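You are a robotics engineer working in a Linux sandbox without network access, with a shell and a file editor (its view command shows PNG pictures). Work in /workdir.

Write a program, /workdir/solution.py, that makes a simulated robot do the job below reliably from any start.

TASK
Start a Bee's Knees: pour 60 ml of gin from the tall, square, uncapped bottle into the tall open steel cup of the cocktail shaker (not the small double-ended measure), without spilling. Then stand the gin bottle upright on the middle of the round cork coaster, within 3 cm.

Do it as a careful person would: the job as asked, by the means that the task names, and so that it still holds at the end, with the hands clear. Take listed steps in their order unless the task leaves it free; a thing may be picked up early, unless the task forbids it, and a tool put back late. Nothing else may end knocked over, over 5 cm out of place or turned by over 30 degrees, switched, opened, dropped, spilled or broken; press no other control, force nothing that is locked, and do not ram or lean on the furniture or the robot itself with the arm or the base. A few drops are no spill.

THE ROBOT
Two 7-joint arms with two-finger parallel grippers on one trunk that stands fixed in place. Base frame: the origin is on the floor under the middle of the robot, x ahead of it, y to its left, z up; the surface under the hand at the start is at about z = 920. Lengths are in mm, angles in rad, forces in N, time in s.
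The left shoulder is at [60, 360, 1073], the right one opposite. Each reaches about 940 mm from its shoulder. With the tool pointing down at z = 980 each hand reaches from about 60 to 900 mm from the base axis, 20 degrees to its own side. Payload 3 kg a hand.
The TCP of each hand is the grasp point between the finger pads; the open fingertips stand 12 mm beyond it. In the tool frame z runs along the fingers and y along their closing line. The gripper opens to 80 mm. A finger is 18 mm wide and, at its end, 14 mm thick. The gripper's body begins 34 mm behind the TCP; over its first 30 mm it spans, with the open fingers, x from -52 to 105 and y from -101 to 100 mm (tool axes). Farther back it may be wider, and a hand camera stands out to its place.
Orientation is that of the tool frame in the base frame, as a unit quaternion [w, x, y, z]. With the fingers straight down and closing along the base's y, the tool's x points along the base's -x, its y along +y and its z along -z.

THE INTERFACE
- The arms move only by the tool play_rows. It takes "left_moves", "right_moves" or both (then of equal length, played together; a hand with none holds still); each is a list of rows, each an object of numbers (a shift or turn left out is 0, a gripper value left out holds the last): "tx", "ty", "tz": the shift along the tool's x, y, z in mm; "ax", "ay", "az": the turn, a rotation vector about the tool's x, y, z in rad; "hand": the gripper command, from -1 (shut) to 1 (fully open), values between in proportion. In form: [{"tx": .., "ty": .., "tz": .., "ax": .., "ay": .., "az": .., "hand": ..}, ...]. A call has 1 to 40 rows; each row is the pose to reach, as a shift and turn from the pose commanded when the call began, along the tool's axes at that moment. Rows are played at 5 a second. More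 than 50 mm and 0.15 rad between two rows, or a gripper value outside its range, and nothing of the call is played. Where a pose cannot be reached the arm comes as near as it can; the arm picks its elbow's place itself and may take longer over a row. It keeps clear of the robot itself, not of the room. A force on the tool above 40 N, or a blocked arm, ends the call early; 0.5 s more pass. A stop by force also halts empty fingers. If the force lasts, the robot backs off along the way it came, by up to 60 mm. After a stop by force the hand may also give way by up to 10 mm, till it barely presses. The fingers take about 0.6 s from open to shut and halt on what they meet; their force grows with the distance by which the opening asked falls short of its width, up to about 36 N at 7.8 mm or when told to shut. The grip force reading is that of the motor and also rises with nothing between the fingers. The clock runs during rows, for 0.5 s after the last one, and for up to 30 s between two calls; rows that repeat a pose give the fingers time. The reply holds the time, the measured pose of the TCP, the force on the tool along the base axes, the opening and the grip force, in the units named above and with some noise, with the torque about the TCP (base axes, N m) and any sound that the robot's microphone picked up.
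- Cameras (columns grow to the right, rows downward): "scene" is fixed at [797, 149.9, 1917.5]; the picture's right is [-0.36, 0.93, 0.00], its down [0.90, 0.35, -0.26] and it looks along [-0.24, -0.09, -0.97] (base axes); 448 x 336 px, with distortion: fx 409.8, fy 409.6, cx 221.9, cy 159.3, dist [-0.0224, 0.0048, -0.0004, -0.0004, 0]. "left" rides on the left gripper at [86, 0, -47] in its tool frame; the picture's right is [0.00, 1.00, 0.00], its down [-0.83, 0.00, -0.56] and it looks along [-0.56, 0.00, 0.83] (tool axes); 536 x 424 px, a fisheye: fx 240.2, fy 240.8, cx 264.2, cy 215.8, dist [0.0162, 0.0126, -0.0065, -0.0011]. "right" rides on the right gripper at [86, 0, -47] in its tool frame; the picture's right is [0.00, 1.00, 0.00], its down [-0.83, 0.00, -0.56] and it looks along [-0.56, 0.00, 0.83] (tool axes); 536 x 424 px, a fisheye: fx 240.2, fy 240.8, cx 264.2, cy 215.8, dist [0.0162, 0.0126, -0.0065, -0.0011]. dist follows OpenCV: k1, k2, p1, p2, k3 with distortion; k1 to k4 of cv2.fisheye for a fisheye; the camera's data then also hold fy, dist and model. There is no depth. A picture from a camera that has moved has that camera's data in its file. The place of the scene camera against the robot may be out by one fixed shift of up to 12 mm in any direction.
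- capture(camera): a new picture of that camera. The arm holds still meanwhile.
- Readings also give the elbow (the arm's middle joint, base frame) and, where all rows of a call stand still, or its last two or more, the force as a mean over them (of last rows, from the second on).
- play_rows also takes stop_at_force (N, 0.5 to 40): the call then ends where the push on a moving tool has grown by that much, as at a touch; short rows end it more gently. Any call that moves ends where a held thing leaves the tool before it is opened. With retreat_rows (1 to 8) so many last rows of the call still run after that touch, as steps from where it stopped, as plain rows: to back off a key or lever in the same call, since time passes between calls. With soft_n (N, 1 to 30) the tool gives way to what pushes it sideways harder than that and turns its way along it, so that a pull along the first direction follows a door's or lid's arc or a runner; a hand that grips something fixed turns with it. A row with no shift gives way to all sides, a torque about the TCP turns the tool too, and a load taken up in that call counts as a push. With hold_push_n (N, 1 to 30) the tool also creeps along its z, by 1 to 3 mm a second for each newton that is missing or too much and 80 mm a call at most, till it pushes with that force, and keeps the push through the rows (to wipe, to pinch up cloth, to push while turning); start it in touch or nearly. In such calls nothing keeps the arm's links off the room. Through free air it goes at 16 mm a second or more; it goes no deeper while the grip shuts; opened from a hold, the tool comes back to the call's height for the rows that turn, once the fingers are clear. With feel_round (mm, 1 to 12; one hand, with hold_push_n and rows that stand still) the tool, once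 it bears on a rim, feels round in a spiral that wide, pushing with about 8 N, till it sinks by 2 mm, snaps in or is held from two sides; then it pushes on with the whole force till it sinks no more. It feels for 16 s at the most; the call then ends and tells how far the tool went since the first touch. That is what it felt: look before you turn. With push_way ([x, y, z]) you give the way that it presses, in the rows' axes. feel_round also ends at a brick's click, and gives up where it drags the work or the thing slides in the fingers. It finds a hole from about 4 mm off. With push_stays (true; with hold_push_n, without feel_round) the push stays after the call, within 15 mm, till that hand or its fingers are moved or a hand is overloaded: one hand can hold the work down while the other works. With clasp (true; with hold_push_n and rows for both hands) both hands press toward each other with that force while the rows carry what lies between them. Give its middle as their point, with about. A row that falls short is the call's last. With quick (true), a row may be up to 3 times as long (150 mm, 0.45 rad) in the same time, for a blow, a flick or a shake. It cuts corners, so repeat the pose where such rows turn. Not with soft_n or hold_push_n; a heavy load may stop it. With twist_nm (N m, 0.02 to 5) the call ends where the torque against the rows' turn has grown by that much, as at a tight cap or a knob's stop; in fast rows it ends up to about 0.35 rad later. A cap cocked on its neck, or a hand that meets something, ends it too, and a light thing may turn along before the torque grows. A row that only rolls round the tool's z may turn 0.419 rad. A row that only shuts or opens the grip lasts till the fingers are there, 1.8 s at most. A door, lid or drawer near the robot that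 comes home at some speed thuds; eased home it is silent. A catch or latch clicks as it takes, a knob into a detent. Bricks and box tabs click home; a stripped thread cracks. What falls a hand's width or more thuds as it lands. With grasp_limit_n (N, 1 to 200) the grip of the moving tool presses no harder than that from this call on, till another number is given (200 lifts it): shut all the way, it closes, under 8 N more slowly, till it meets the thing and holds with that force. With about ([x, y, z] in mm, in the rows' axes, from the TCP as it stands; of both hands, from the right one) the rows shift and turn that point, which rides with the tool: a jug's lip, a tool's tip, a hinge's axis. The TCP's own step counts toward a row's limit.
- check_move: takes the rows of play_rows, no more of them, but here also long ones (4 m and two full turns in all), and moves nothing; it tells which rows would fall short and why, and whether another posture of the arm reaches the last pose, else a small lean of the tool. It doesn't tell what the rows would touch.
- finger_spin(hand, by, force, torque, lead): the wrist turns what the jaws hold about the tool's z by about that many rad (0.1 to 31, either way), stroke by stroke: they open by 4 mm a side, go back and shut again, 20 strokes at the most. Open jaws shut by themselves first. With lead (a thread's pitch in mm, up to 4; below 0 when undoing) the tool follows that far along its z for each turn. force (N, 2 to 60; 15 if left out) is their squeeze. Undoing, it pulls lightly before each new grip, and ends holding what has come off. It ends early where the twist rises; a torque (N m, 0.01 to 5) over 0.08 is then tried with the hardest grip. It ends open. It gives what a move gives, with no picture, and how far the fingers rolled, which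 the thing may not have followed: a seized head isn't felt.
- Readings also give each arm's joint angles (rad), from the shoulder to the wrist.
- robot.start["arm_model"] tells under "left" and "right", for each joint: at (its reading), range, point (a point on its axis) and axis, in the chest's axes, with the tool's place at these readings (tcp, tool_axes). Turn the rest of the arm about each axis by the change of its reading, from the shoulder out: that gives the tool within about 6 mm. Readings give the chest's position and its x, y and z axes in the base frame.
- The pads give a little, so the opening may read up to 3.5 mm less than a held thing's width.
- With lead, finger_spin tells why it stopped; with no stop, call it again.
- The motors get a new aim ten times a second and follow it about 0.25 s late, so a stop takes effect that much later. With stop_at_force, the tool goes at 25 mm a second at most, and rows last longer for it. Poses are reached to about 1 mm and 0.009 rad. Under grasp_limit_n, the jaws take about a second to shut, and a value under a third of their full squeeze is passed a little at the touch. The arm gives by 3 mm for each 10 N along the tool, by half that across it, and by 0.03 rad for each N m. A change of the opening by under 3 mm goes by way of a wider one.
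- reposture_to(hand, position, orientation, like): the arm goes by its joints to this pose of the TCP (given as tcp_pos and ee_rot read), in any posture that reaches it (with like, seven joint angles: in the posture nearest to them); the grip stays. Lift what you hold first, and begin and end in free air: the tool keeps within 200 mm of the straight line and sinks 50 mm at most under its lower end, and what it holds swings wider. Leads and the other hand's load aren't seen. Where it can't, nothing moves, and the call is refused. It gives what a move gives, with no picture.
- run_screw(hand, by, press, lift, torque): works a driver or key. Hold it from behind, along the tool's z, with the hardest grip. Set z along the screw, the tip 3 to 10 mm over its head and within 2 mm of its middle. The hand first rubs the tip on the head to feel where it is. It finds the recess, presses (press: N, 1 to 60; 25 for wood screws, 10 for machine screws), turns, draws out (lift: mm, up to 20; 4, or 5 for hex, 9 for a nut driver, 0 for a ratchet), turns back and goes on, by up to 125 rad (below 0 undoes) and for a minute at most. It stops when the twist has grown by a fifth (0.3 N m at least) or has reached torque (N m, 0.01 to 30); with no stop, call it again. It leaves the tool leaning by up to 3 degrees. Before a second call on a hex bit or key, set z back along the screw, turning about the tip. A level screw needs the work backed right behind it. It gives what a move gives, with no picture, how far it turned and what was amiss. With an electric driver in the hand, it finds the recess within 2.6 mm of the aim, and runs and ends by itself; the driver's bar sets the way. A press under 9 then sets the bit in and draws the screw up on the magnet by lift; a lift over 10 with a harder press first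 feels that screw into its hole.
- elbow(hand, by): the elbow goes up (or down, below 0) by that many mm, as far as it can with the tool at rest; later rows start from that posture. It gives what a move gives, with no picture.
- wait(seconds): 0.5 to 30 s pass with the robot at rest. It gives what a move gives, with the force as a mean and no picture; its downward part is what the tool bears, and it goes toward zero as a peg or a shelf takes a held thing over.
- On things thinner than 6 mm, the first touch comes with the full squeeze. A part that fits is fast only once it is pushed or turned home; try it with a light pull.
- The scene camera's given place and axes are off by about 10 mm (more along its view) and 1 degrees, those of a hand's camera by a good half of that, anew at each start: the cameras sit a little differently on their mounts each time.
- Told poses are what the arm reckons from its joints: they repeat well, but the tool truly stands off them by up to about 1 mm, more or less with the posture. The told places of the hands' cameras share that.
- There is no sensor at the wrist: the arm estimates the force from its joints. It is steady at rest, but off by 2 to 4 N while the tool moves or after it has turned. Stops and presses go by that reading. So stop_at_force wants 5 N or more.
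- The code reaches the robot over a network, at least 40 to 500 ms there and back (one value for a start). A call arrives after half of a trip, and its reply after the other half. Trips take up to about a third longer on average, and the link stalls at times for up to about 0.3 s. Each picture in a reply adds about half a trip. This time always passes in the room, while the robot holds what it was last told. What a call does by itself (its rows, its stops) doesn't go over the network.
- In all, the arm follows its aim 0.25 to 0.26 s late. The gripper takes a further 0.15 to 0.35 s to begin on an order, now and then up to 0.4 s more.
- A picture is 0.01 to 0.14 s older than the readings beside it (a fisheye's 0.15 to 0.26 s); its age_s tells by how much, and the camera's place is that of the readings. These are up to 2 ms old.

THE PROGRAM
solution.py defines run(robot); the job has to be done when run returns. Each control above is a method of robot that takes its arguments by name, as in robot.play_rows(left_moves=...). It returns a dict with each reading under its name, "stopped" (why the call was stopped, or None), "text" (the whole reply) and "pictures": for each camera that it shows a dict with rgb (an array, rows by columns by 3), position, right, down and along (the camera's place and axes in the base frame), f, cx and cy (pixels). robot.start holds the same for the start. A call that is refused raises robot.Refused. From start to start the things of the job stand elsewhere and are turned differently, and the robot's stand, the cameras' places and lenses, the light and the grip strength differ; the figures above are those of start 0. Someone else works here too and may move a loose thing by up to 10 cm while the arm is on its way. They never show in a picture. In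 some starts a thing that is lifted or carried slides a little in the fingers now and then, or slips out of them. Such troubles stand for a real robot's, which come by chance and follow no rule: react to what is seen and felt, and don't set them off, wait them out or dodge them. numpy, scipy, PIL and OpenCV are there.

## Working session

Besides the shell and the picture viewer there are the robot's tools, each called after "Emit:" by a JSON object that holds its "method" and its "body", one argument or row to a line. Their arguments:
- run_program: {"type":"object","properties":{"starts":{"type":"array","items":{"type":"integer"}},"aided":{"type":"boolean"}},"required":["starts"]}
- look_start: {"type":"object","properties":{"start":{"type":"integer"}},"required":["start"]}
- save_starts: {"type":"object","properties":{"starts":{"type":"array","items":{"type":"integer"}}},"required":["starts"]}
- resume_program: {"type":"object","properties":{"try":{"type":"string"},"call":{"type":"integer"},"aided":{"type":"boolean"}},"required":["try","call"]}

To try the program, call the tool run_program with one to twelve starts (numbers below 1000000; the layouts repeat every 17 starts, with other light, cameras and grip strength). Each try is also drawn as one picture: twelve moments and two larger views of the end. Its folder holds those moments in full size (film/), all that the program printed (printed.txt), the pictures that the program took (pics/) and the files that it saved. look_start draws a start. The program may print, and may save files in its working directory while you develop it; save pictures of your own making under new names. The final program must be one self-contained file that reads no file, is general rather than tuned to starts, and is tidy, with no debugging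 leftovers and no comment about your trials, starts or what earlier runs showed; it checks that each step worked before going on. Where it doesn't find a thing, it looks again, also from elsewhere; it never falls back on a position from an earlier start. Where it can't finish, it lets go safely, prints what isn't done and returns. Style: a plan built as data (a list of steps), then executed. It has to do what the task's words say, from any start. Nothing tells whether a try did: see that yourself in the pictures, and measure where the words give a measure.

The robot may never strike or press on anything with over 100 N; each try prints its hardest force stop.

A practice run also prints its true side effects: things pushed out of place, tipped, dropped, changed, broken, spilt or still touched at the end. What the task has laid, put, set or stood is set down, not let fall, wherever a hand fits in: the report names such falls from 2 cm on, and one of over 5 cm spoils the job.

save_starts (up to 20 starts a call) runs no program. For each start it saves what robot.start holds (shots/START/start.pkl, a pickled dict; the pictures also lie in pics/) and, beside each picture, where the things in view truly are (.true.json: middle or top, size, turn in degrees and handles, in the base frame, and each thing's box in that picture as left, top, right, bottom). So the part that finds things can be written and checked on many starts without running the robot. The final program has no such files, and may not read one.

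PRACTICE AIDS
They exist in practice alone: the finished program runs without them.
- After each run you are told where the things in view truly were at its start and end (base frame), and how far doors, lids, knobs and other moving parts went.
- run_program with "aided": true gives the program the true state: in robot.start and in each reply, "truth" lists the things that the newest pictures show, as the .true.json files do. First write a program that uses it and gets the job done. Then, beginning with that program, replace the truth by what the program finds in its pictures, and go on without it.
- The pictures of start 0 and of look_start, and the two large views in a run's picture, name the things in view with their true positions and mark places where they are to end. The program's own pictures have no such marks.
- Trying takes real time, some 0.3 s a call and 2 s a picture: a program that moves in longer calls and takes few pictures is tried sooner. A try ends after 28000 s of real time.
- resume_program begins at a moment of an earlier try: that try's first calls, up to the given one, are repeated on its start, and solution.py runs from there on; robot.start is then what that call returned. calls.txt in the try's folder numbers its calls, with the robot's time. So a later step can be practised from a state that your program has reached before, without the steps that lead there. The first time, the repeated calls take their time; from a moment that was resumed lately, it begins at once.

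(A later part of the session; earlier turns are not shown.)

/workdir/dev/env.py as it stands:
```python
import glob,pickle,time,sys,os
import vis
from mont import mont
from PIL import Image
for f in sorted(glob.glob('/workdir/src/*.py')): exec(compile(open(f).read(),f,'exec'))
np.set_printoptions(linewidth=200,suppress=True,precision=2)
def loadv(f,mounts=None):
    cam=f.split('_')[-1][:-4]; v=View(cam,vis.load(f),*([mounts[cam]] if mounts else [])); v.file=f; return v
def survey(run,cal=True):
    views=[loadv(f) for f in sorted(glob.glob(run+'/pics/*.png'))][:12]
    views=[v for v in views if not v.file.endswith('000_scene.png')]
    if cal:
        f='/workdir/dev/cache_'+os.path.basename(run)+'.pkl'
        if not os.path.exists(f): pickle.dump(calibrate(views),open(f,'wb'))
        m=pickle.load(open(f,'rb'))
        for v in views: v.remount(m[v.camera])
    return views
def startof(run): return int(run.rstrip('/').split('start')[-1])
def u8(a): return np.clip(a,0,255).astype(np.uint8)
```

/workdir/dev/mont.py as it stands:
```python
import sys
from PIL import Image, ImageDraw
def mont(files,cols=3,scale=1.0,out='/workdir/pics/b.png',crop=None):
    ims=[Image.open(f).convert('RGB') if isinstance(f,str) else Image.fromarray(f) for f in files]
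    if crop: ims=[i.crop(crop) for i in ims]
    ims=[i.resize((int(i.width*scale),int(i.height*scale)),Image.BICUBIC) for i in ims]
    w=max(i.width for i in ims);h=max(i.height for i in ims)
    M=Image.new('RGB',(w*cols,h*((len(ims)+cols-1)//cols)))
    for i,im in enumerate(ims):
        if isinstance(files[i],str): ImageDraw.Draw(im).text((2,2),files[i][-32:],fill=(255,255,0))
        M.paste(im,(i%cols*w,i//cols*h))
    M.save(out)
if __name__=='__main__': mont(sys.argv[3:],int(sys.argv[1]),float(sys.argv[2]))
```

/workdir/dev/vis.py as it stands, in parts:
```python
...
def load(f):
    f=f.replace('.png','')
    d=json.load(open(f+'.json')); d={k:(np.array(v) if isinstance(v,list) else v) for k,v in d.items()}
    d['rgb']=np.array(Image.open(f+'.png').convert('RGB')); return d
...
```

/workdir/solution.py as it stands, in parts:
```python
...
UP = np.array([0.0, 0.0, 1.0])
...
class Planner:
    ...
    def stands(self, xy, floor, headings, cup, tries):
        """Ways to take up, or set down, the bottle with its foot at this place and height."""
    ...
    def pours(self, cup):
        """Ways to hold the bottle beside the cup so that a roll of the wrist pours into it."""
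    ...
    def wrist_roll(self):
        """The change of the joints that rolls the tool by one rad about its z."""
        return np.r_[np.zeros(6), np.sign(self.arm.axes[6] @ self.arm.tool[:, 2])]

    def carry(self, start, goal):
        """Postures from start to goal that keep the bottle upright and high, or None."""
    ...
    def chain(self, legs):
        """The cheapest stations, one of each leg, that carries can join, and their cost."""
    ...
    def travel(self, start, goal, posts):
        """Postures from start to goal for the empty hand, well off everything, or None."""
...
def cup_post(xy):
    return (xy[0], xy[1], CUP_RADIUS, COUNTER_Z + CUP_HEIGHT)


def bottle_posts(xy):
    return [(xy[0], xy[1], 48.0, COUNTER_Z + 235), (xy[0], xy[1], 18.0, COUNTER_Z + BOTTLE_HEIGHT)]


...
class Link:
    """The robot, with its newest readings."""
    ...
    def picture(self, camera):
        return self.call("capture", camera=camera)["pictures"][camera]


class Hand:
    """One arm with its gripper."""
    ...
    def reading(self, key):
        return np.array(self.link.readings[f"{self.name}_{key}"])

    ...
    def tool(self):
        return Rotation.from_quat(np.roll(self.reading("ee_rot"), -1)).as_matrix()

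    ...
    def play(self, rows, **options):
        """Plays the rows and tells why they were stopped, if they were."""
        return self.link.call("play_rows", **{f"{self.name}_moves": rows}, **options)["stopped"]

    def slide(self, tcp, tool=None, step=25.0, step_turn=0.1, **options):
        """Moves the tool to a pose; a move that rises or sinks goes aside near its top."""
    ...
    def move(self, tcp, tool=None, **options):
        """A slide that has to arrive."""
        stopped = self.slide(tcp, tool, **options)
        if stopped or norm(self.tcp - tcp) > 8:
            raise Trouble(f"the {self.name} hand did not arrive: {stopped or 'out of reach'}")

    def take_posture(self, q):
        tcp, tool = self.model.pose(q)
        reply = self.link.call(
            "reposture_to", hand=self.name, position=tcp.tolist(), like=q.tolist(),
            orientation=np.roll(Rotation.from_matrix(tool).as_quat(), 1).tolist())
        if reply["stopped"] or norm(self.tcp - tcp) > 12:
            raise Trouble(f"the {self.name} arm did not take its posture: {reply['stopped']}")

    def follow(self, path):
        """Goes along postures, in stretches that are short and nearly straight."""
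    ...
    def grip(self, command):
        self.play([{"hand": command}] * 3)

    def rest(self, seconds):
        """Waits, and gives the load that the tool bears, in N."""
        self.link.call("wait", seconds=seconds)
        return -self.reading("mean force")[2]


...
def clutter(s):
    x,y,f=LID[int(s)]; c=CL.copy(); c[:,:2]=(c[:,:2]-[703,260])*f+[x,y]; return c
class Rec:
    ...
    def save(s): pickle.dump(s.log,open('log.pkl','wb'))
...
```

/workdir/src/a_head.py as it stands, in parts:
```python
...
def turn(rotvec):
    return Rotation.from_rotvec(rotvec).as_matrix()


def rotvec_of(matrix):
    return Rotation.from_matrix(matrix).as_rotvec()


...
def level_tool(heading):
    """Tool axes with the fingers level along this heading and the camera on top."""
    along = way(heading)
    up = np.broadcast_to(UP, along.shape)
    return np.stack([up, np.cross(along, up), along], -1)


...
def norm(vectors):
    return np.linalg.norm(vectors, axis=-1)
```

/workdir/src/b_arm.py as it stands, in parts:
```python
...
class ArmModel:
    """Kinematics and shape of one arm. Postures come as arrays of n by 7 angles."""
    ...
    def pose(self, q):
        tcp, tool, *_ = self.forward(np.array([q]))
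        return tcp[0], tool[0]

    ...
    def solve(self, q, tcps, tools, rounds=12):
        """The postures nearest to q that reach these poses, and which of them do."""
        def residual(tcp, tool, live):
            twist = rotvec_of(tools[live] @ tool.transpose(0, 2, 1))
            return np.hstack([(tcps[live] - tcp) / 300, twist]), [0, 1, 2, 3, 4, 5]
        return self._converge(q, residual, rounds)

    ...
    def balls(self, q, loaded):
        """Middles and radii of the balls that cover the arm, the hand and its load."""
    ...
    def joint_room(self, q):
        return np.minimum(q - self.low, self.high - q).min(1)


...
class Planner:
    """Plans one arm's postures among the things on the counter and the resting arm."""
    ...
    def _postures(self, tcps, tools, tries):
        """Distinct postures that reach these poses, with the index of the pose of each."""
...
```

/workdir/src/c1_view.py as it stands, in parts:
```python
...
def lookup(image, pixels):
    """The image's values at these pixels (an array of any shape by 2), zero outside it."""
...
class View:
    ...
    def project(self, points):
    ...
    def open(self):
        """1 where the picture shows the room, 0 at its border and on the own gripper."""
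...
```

View /workdir/runs/006_start5/film.png

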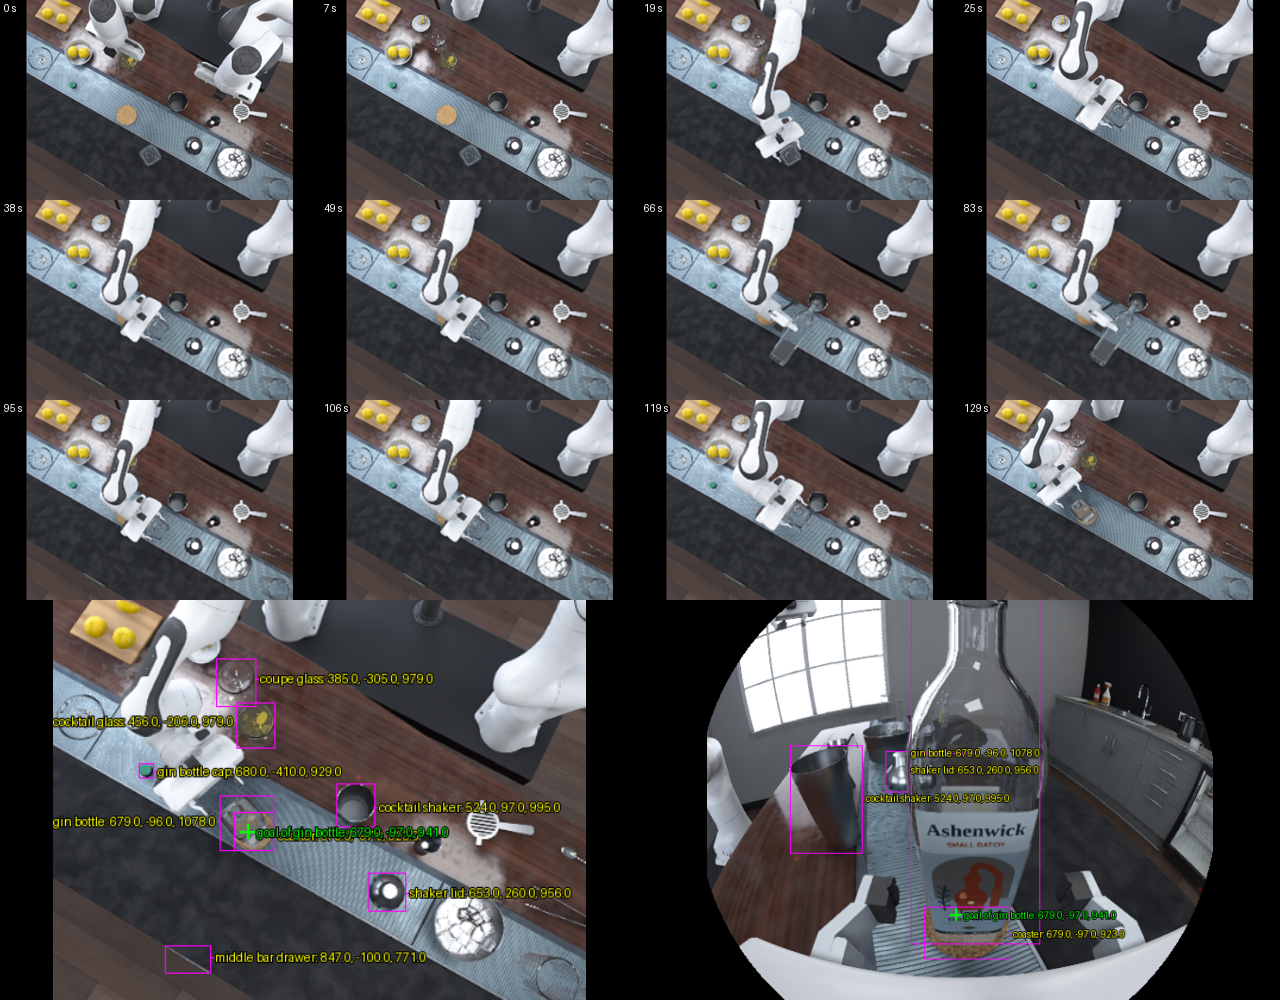

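```bash
cd /workdir && ls runs/006_start5/pics | grep png && cat runs/006_start5/printed.txt && ls runs/005_start23/pics | grep png; cat shots/0/pics/*scene*.true.json | head -c 2500
```

```text
000_left.png
000_right.png
000_scene.png
004_scene.png
010_right.png
012_right.png
015_right.png
017_right.png
020_right.png
021_scene.png
025_right.png
033_right.png
041_right.png
049_right.png
056_right.png
064_right.png
072_right.png
080_right.png
087_right.png
088_right.png
092_right.png
098_right.png
right face 90.0 roll -1.0
back 14.3 inhand [-9.1 -0.5 73.7] 0 w 80.0 0.0 [[524.0, 97.0], [679.0, -97.0]]
[-0.057 -0.015  0.072 -0.004 -0.013 -0.018 -0.023]
in 17.5 inhand [-7.2  0.7  9.6] 0 w 80.0 0.0 [[524.0, 97.0], [679.0, -97.0]]
[-0.057 -0.021  0.085 -0.005 -0.039 -0.032 -0.03 ]
shut 19.1 inhand [-6.8  0.6  9.3] 0 w 74.7 44.9 [[524.0, 97.0], [679.0, -97.0]]
lifted 23.4 inhand [-6.9  0.3  8.7] 1 w 74.7 44.9 [[524.0, 97.0], [679.0, -97.0]]
[-0.111 -0.02   0.137 -0.004 -0.024 -0.03  -0.018]
carried 25.0 inhand [-7.1  0.7  8.8] 0 w 74.7 44.7 [[524.0, 97.0], [679.0, -97.0]]
[ 0.009  0.002 -0.01   0.001  0.008  0.003  0.004]
ref 29.6 inhand [-7.2  0.3  8.8] 1 w 74.7 44.8 [[524.0, 97.0], [679.0, -97.0]]
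pour 81 2 [77.4  80.81 80.81  0.  ] [2.6 0.8 2.6 2.6]
pour 82 2 [77.48 81.8  81.8   0.  ] [2.6 0.9 2.6 2.6]
pour 83 1 [77.64 82.86 82.86  0.  ] [2.6 0.9 1.5 2.7]
pour 83 3 [77.73 83.02 82.85  0.  ] [2.6 0.9 3.6 2.7]
pour 83 8 [77.31 82.72 83.18  0.  ] [2.6 0.9 8.6 2.7]
pour 84 1 [77.81 83.59 83.83  0.08] [2.7 0.9 1.5 2.7]
pour 84 3 [77.25 83.76 83.76  0.08] [2.6 0.9 3.6 2.7]
pour 85 1 [77.64 84.82 84.82  0.  ] [2.7 0.9 1.5 2.8]
poured 117.2 inhand [-6.7 -0.1  8.9] 0 w 74.7 44.9 [[524.0, 97.0], [679.0, -97.0]]
over 120.3 inhand [-6.4  0.2  8.7] 1 w 74.7 45.1 [[524.0, 97.0], [679.0, -97.0]]
stopped in row 10 (right hand): the force on the tool changed by as much as was asked; the commanded pose now lies on the row's line, as far along as the tool got [ 0.185  0.66  -1.198]
end 129.0 inhand [-7.2 -0.3 75.5] 0 w 80.0 0.0 [[524.0, 97.0], [679.0, -97.0]]
000_left.png
000_right.png
000_scene.png
002_left.png
003_right.png
006_left.png
007_right.png
009_left.png
010_right.png
013_left.png
014_right.png
015_scene.png
{"time_s": 0.0, "things": [{"name": "gin bottle", "centre": [808.0, 172.0, 1072.0], "size": [76.0, 76.0, 304.0], "yaw": 30.0, "tilt": 0, "foot_top_z": [920.0, 1224.0], "box": [208, 261, 251, 306]}, {"name": "cocktail shaker", "centre": [654.0, 225.0, 995.0], "size": [86.0, 84.0, 150.0], "yaw": -29.0, "tilt": 0, "foot_top_z": [920.0, 1070.0], "box": [257, 201, 299, 242]}, {"name": "coaster", "centre": [714.0, -38.0, 923.0], "size": [100.0, 100.0, 6.0], "yaw": 74.0, "tilt": 0, "foot_top_z": [920.0, 926.0], "box": [141, 192, 182, 233]}, {"name": "cocktail glass", "centre": [506.0, -106.0, 979.0], "size": [89.0, 87.0, 118.0], "yaw": -90.0, "tilt": 0, "foot_top_z": [920.0, 1038.0], "box": [145, 94, 184, 142]}, {"name": "coupe glass", "centre": [435.0, -205.0, 979.0], "size":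 [89.0, 87.0, 118.0], "yaw": -90.0, "tilt": 0, "foot_top_z": [920.0, 1038.0], "box": [119, 55, 159, 105]}, {"name": "jigger", "centre": [565.0, 385.0, 978.0], "size": [51.0, 50.0, 117.0], "yaw": -90.0, "tilt": 0, "foot_top_z": [920.0, 1037.0], "box": [334, 200, 370, 227]}]}
```

```bash
cd /workdir && python dev/mont.py 4 0.75 runs/006_start5/pics/{010,012,025,033,041,049,056,064,072,080,087,098}_right.png
```

```text
(no output)
```

View /workdir/pics/b.png

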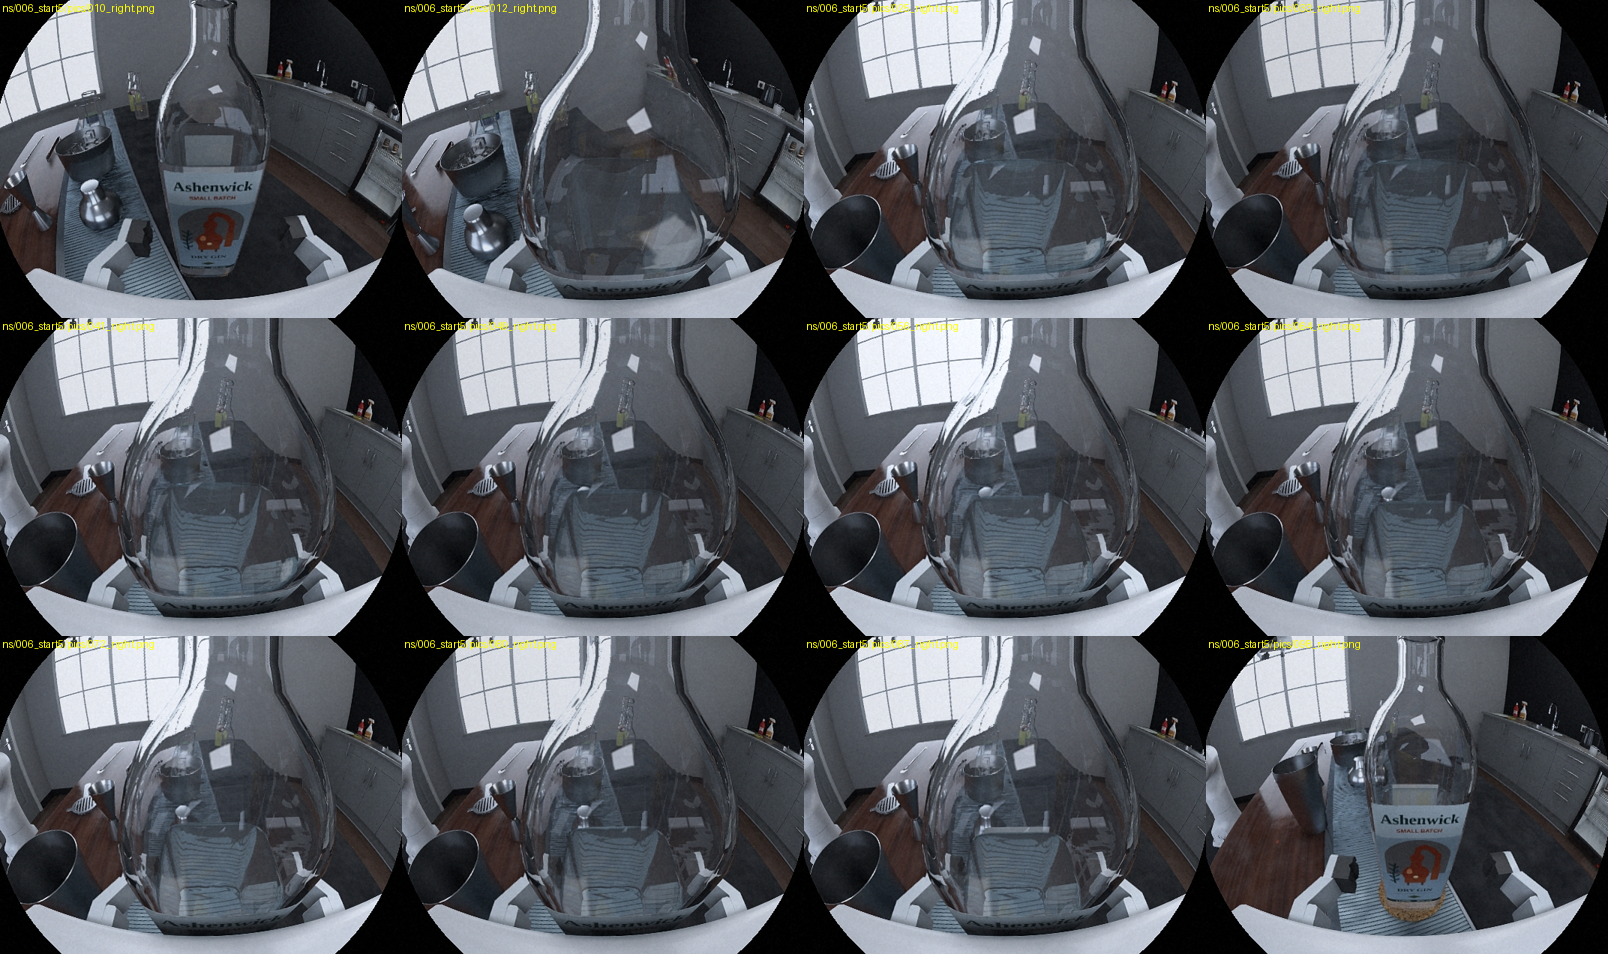

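```bash
cd /workdir/dev && cat > t7.py <<'E'
from env import *
ims=[]
for run in ['006_start5','006_start11','006_start14']:
    fs=[f for f in sorted(glob.glob('../runs/'+run+'/pics/*.png')) if 'scene' not in f and '000_' not in f][5:14]
    for f in fs:
        v=loadv(f)
        R=v.told_axes@CAMERA_AXES_IN_TOOL.T; tcp=v.position-R@CAMERA_IN_TOOL
        U,H=np.meshgrid(np.arange(-42,42,.4),np.arange(215,130,-.4))
        P=np.stack([H-160,U,0*U+44],-1)@R.T+tcp
        im=u8(lookup(v.rgb,v.project(P))*1.8)
        for h in range(140,215,10): im[int((215-h)/.4),:6]=(255,255,0)
        ims.append(im)
mont(ims,9)
E
python t7.py; cat ../runs/006_start11/printed.txt | head -1;  cat ../runs/006_start14/printed.txt | head -1
```

```text
right face 180.0 roll -1.0
left face 90.0 roll 1.0
```

View /workdir/pics/b.png

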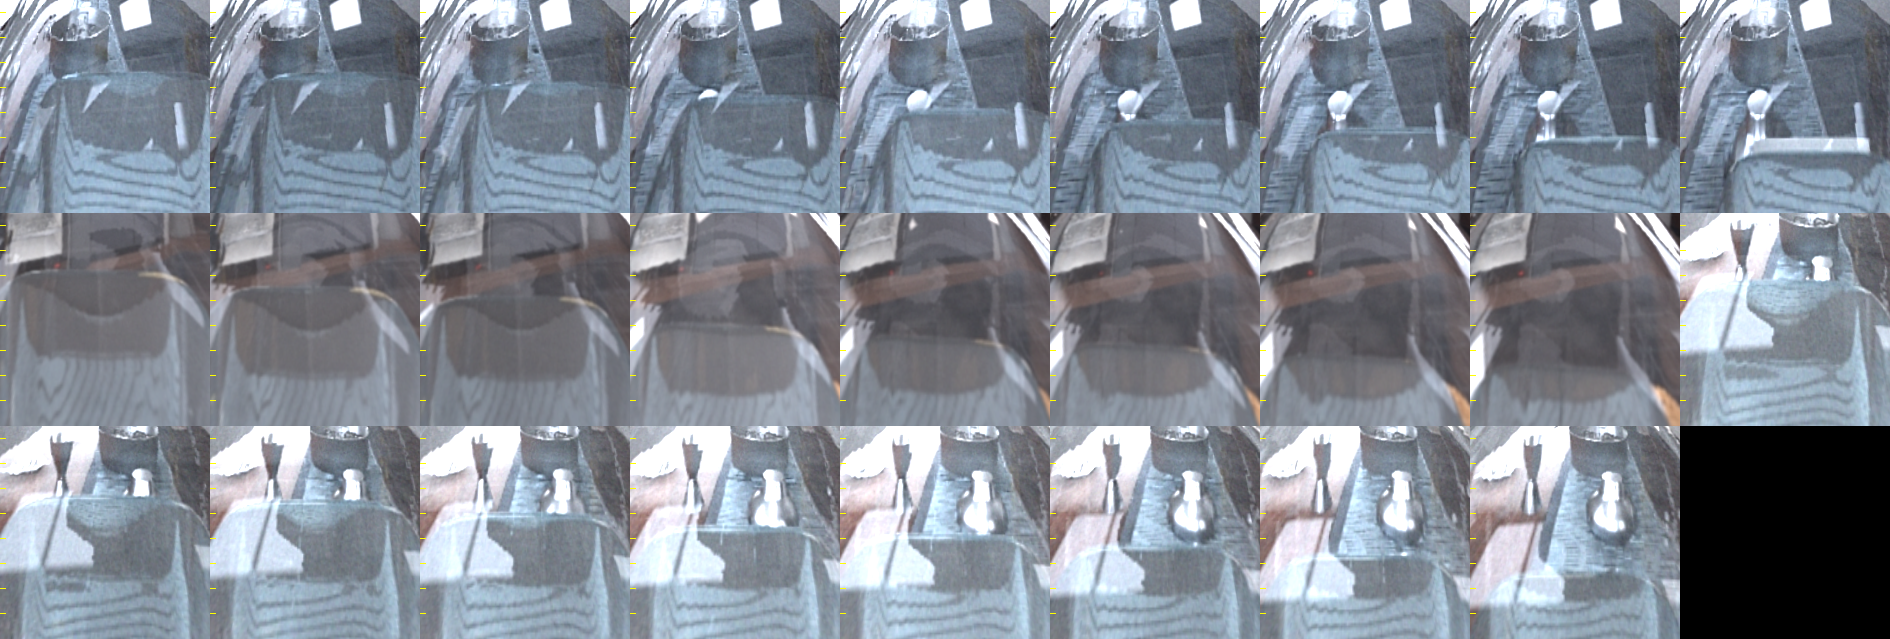

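```bash
cd /workdir/dev && cat > t8.py <<'E'
from env import *
S=pickle.load(open('../shots/0/start.pkl','rb'))
A=ArmModel(S['arm_model']['left'],np.array(S['chest position'])); B=ArmModel(S['arm_model']['right'],np.array(S['chest position']))
print(A.low,A.high)
for s in range(0,17,3):
    T=pickle.load(open(f'../shots/{s}/start.pkl','rb')); print(T['chest position'],T['left_tcp_pos'],T['right_tcp_pos'])
q=np.array(S['left_joint angles'])
def go(q,p,R):
    t,M=A.pose(q); w=rotvec_of(M.T@R)
    for s in np.linspace(0,1,30):
        q2,g=A.solve(q[None],(t+(np.array(p)-t)*s)[None],(M@turn(w*s))[None]); q=q2[0]
    return q,g
for p,h,d in [((400,200,1400),195,65),((560,240,1390),275,50),((770,180,1380),355,55),((380,540,1470),305,20)]:
    q,g=go(q,p,level_tool(np.radians(h))@turn([0,-np.radians(d),0]))
    m,r=A.balls(q[None],False)
    print(q,g,A.joint_room(q[None]),(m[0,2:,2]-r[2:]).min()-920,m[0,3])
E
python t8.py
```

```text
[-2.86 -1.73 -2.86  0.47 -2.86 -0.58 -3.65] [2.86 1.73 2.86 3.04 2.86 3.12 2.08]
[-0.1, -0.0, 1073.0] [424.7, 234.9, 1327.7] [477.3, -84.1, 1341.7]
[-0.1, -0.0, 1073.1] [509.9, 155.6, 1326.6] [578.3, -335.3, 1329.2]
[0.2, 0.2, 1073.0] [508.2, 252.2, 1301.0] [495.3, -254.6, 1363.1]
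[0.0, -0.0, 1073.1] [462.7, 145.8, 1351.6] [551.3, -330.3, 1306.1]
[0.0, -0.1, 1073.0] [452.9, 173.0, 1410.1] [417.8, -245.2, 1356.3]
[-0.0, -0.2, 1072.9] [497.7, 246.4, 1378.1] [519.7, -234.9, 1330.5]
[ 0.06 -0.14  0.19  1.33  0.31  2.32  0.67] [ True] [0.81] 366.8080973628953 [  81.48  289.41 1395.73]
[-0.13 -0.15  0.08  1.56  0.71  1.67  1.71] [ True] [0.37] 367.4637830764591 [  97.57  302.99 1396.94]
[ 0.95  1.05 -2.01  0.96  1.49  1.6   2.05] [False] [0.03] 211.78641999676438 [ 302.8   186.44 1216.16]
[ 1.41  0.44 -2.75  1.79  1.44  2.32  1.51] [ True] [0.11] 348.331532163317 [ 154.35  288.18 1382.1 ]
```

```bash
cd /workdir/dev && cat >> t8.py <<'E'
print()
q=np.array(S['left_joint angles'])
for p,h,d in [((400,200,1400),195,65),((560,240,1380),95,80),((770,180,1380),0,55)]:
    q,g=go(q,p,level_tool(np.radians(h))@turn([0,-np.radians(d),0]))
    m,r=A.balls(q[None],False)
    print(q,g,A.joint_room(q[None]),(m[0,2:,2]-r[2:]).min()-920,m[0,3],B.pose(q)[0])
P=Planner(A,B,q,[])
for p,h,d in [((380,540,1470),-55,20),((400,520,1480),-50,25),((430,520,1480),-55,30)]:
    Q,_=P._postures(np.array([p],float),(level_tool(np.radians(h))@turn([0,-np.radians(d),0]))[None],300)
    m,r=A.balls(Q,False); low=(m[:,2:,2]-r[2:]).min(1)-920
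    for i in np.argsort(norm(Q-q)-5*np.minimum(A.joint_room(Q),.3))[:4]: print(Q[i],A.joint_room(Q)[i].round(2),low[i].round(),m[i,3],m[i,11])
    print()
E
python t8.py | tail -19
```

```text
[ 0.06 -0.14  0.19  1.33  0.31  2.32  0.67] [ True] [0.81] 366.8080973628953 [  81.48  289.41 1395.73] [ 399.93 -199.94 1400.09]
[ 0.08  0.07  0.25  1.16 -0.19  1.98 -1.22] [ True] [0.69] 362.1086294264012 [ 142.8   279.44 1383.23] [ 559.89 -240.01 1380.07]
[ 0.02  0.37  0.39  1.   -0.35  1.22 -2.77] [ True] [0.53] 338.67409385183305 [ 224.09  274.59 1347.5 ] [ 769.99 -179.99 1380.04]
[ 1.3  -1.6  -0.56  1.89 -0.49  1.44 -3.53] 0.11 125.0 [ -28.59  666.67 1160.94] [ 221.67  699.59 1466.24]
[-0.18  1.43 -2.39  1.8  -1.93  2.75 -3.09] 0.29 134.0 [ 347.58  510.36 1138.19] [ 250.6   723.4  1458.08]
[-0.13  1.39 -2.35  1.81 -2.02  2.81 -3.13] 0.31 144.0 [ 352.05  495.87 1149.22] [ 247.69  721.39 1458.15]
[-0.12  1.37 -2.35  1.82 -2.05  2.82 -3.15] 0.3 147.0 [ 353.02  491.98 1152.28] [ 246.77  720.73 1458.22]

[ 1.34 -1.53 -0.54  1.87 -0.59  1.45 -3.44] 0.2 151.0 [ -15.68  662.26 1184.97] [ 233.6   670.66 1492.64]
[ 1.29 -1.5  -0.57  1.87 -0.54  1.42 -3.48] 0.17 158.0 [ -27.54  655.32 1194.45] [ 231.62  668.36 1493.72]
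[ 1.39 -1.56 -0.51  1.86 -0.64  1.48 -3.41] 0.17 145.0 [  -3.88  668.03 1176.25] [ 235.47  672.78 1491.76]
[ 1.49 -1.6  -0.46  1.85 -0.73  1.54 -3.35] 0.12 135.0 [  19.53  676.69 1160.65] [ 238.84  676.41 1490.39]

[ 1.55 -1.51 -0.5   1.69 -0.7   1.64 -3.44] 0.21 162.0 [  45.73  668.66 1191.89] [ 278.42  682.94 1512.01]
[ 1.47 -1.46 -0.55  1.7  -0.62  1.59 -3.49] 0.15 171.0 [  26.57  661.37 1205.95] [ 275.43  679.8  1513.49]
[ 1.67 -1.56 -0.42  1.68 -0.81  1.72 -3.37] 0.17 150.0 [  75.09  675.15 1173.29] [ 282.56  687.01 1510.36]
[ 1.77 -1.6  -0.34  1.67 -0.9   1.79 -3.32] 0.13 139.0 [  99.06  676.92 1160.37] [ 285.6   689.81 1509.4 ]
```

```bash
cd /workdir && python dev/mont.py 3 0.8 runs/005_start23/pics/{002_left,006_left,009_left,013_left,014_right,015_scene}.png
```

```text
(no output)
```

View /workdir/pics/b.png

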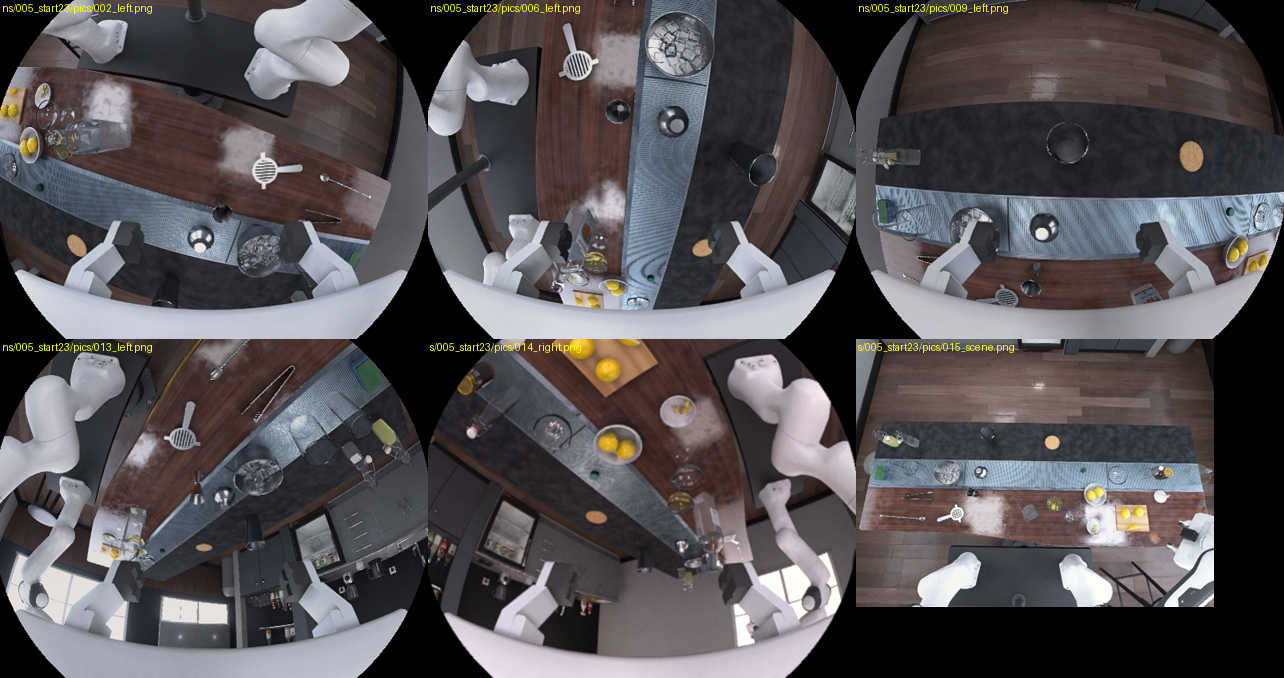

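```bash
cd /workdir/dev && cat > t8.py <<'E'
from env import *
S=pickle.load(open('../shots/0/start.pkl','rb'))
A=ArmModel(S['arm_model']['left'],np.array(S['chest position']))
q=np.array([-0.49,-0.38,-0.33,1.6,0.24,1.96,-1.67])
q,g=A.solve(q[None],np.array([[370,550,1490.]]),(level_tool(np.radians(125))@turn([0,-np.radians(104),0]))[None],40)
m,r=A.balls(q,False); print(q,g,A.joint_room(q),m[0,3],(m[0,2:,2]-r[2:]).min()-920)
E
python t8.py
cat > e5.py <<'E'
def run(robot):
    robot=Rec(robot)
    try: go(robot)
    finally: robot.save()
PARK=None
LOOKS=np.array([[0.06,-0.14,0.19,1.33,0.31,2.32,0.67],[0.02,0.37,0.39,1.,-0.35,1.22,-2.77],[0.08,0.07,0.25,1.16,-0.19,1.98,-1.22]])
def go(robot):
    link=Link(robot); H=[Hand(link,'left'),Hand(link,'right')]; T=robot.T
    def pic(tag,*cams):
        for c in cams: link.picture(c); robot.log[-1][1]['tag']=tag
    for h,o in (H,H[::-1]): h.take_posture(PARK)
    for h in H:
        for q in [*LOOKS,PARK]: h.take_posture(q); h.rest(.5); pic('survey',h.name)
    pic('survey','scene')
    b=T['gin bottle']; cup=T['cocktail shaker']['centre']; co=T['coaster']['centre']; cl=clutter(b['centre'][0])
    best=[]
    for h,o in (H,H[::-1]):
        P=Planner(h.model,o.model,PARK,cl)
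        ch,cost=P.chain([P.stands(b['centre'],0,np.radians(b['yaw'])+np.arange(4)*np.pi/2,cup,120),P.pours(cup),P.stands(co,6,np.radians(np.arange(-180,180,12)),cup,24)])
        best.append((cost,ch,h,P))
    cost,ch,h,P=min(best,key=lambda t:t[0])
    if ch is None: print('no plan'); return
    g,p,c=ch
    print(h.name,'face',round(np.degrees(g.heading)-b['yaw'])%360,'roll',p.roll)
    ALL=('left','right','scene')
    inh=lambda: (np.array(T['gin bottle']['centre'])-h.tcp)@h.tool
    def moved(n,p):
        if norm(np.array(T[n]['centre'])-p)>2: print('MOVED',n,p,T[n]['centre']); return True
    h.follow(P.travel(h.q,g.back,[cup_post(cup)]+bottle_posts(b['centre']))); h.rest(.5); pic('back',*ALL)
    if moved('gin bottle',b['centre']) or moved('cocktail shaker',cup): return
    h.move(*h.model.pose(g.at),step=5); h.rest(.5); pic('in',h.name)
    h.grip(-1); f0=h.rest(.5); pic('shut',h.name)
    h.move(h.tcp+25*UP,step=5); f1=h.rest(.5); pic('raised',h.name)
    print('load',round(f1-f0,1),h.reading('width'),h.reading('grip_force'))
    if inh()[0]<-20: print('SLIP',inh()); return
    h.move(*h.model.pose(g.lifted),step=10); pic('lifted',h.name)
    if inh()[0]<-25: print('SLIP',inh()); return
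    h.follow(P.carry(h.q,p.lifted)); h.rest(.5); pic('carried',*ALL)
    if moved('cocktail shaker',cup): return
    h.move(*h.model.pose(p.at)); h.take_posture(p.at)
    roll=lambda a: h.take_posture(p.at+P.wrist_roll()*p.roll*np.radians(a))
    tilt=lambda: np.degrees(np.arccos(h.tool[2,0]))
    def read():
        for a in (30,15,0): roll(a); h.rest(.7); pic('read',h.name)
    read(); pic('station',*ALL)
    for th in (84,85,85,85.5):
        if inh()[0]<-22: print('SLID',inh()); break
        roll(76); a=tilt(); d=float(np.radians(th-a)*p.roll)
        h.play([{'az':d*s} for s in (.5,1,1,1,1,1,1,.4,-.2,-.6)]); robot.log[-1][1]['tag']=('pour',th,a)
        read()
    h.move(*h.model.pose(p.lifted))
    h.follow(P.carry(h.q,c.lifted)); h.rest(.5); pic('over',*ALL)
    if moved('coaster',co): return
    t,R=h.model.pose(c.at); t=t-(inh()[0]+7)*UP
    h.move(t+15*UP,R); h.slide(t-5*UP,step=2,stop_at_force=6); h.grip(1); h.move(*h.model.pose(c.back),step=10); h.rest(.5); pic('end',*ALL)
E
cat > mk.sh <<'E'
#!/bin/sh
cd /workdir; for f in src/*.py; do cat $f; done > solution.py; for f in "$@"; do cat dev/$f >> solution.py; done
E
chmod +x mk.sh
```

```text
[[-0.43 -0.23 -0.21  1.17  0.24  2.18 -1.46]] [ True] [0.7] [  92.23  334.75 1401.52] 368.7914760332842
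```

```bash
cd /workdir && sed -i 's/^PARK=None/PARK=np.array([-0.43,-0.23,-0.21,1.17,0.24,2.18,-1.46])/' dev/e5.py && dev/mk.sh shim.py e5.py && python -c "import solution"
```

```text
(no output)
```

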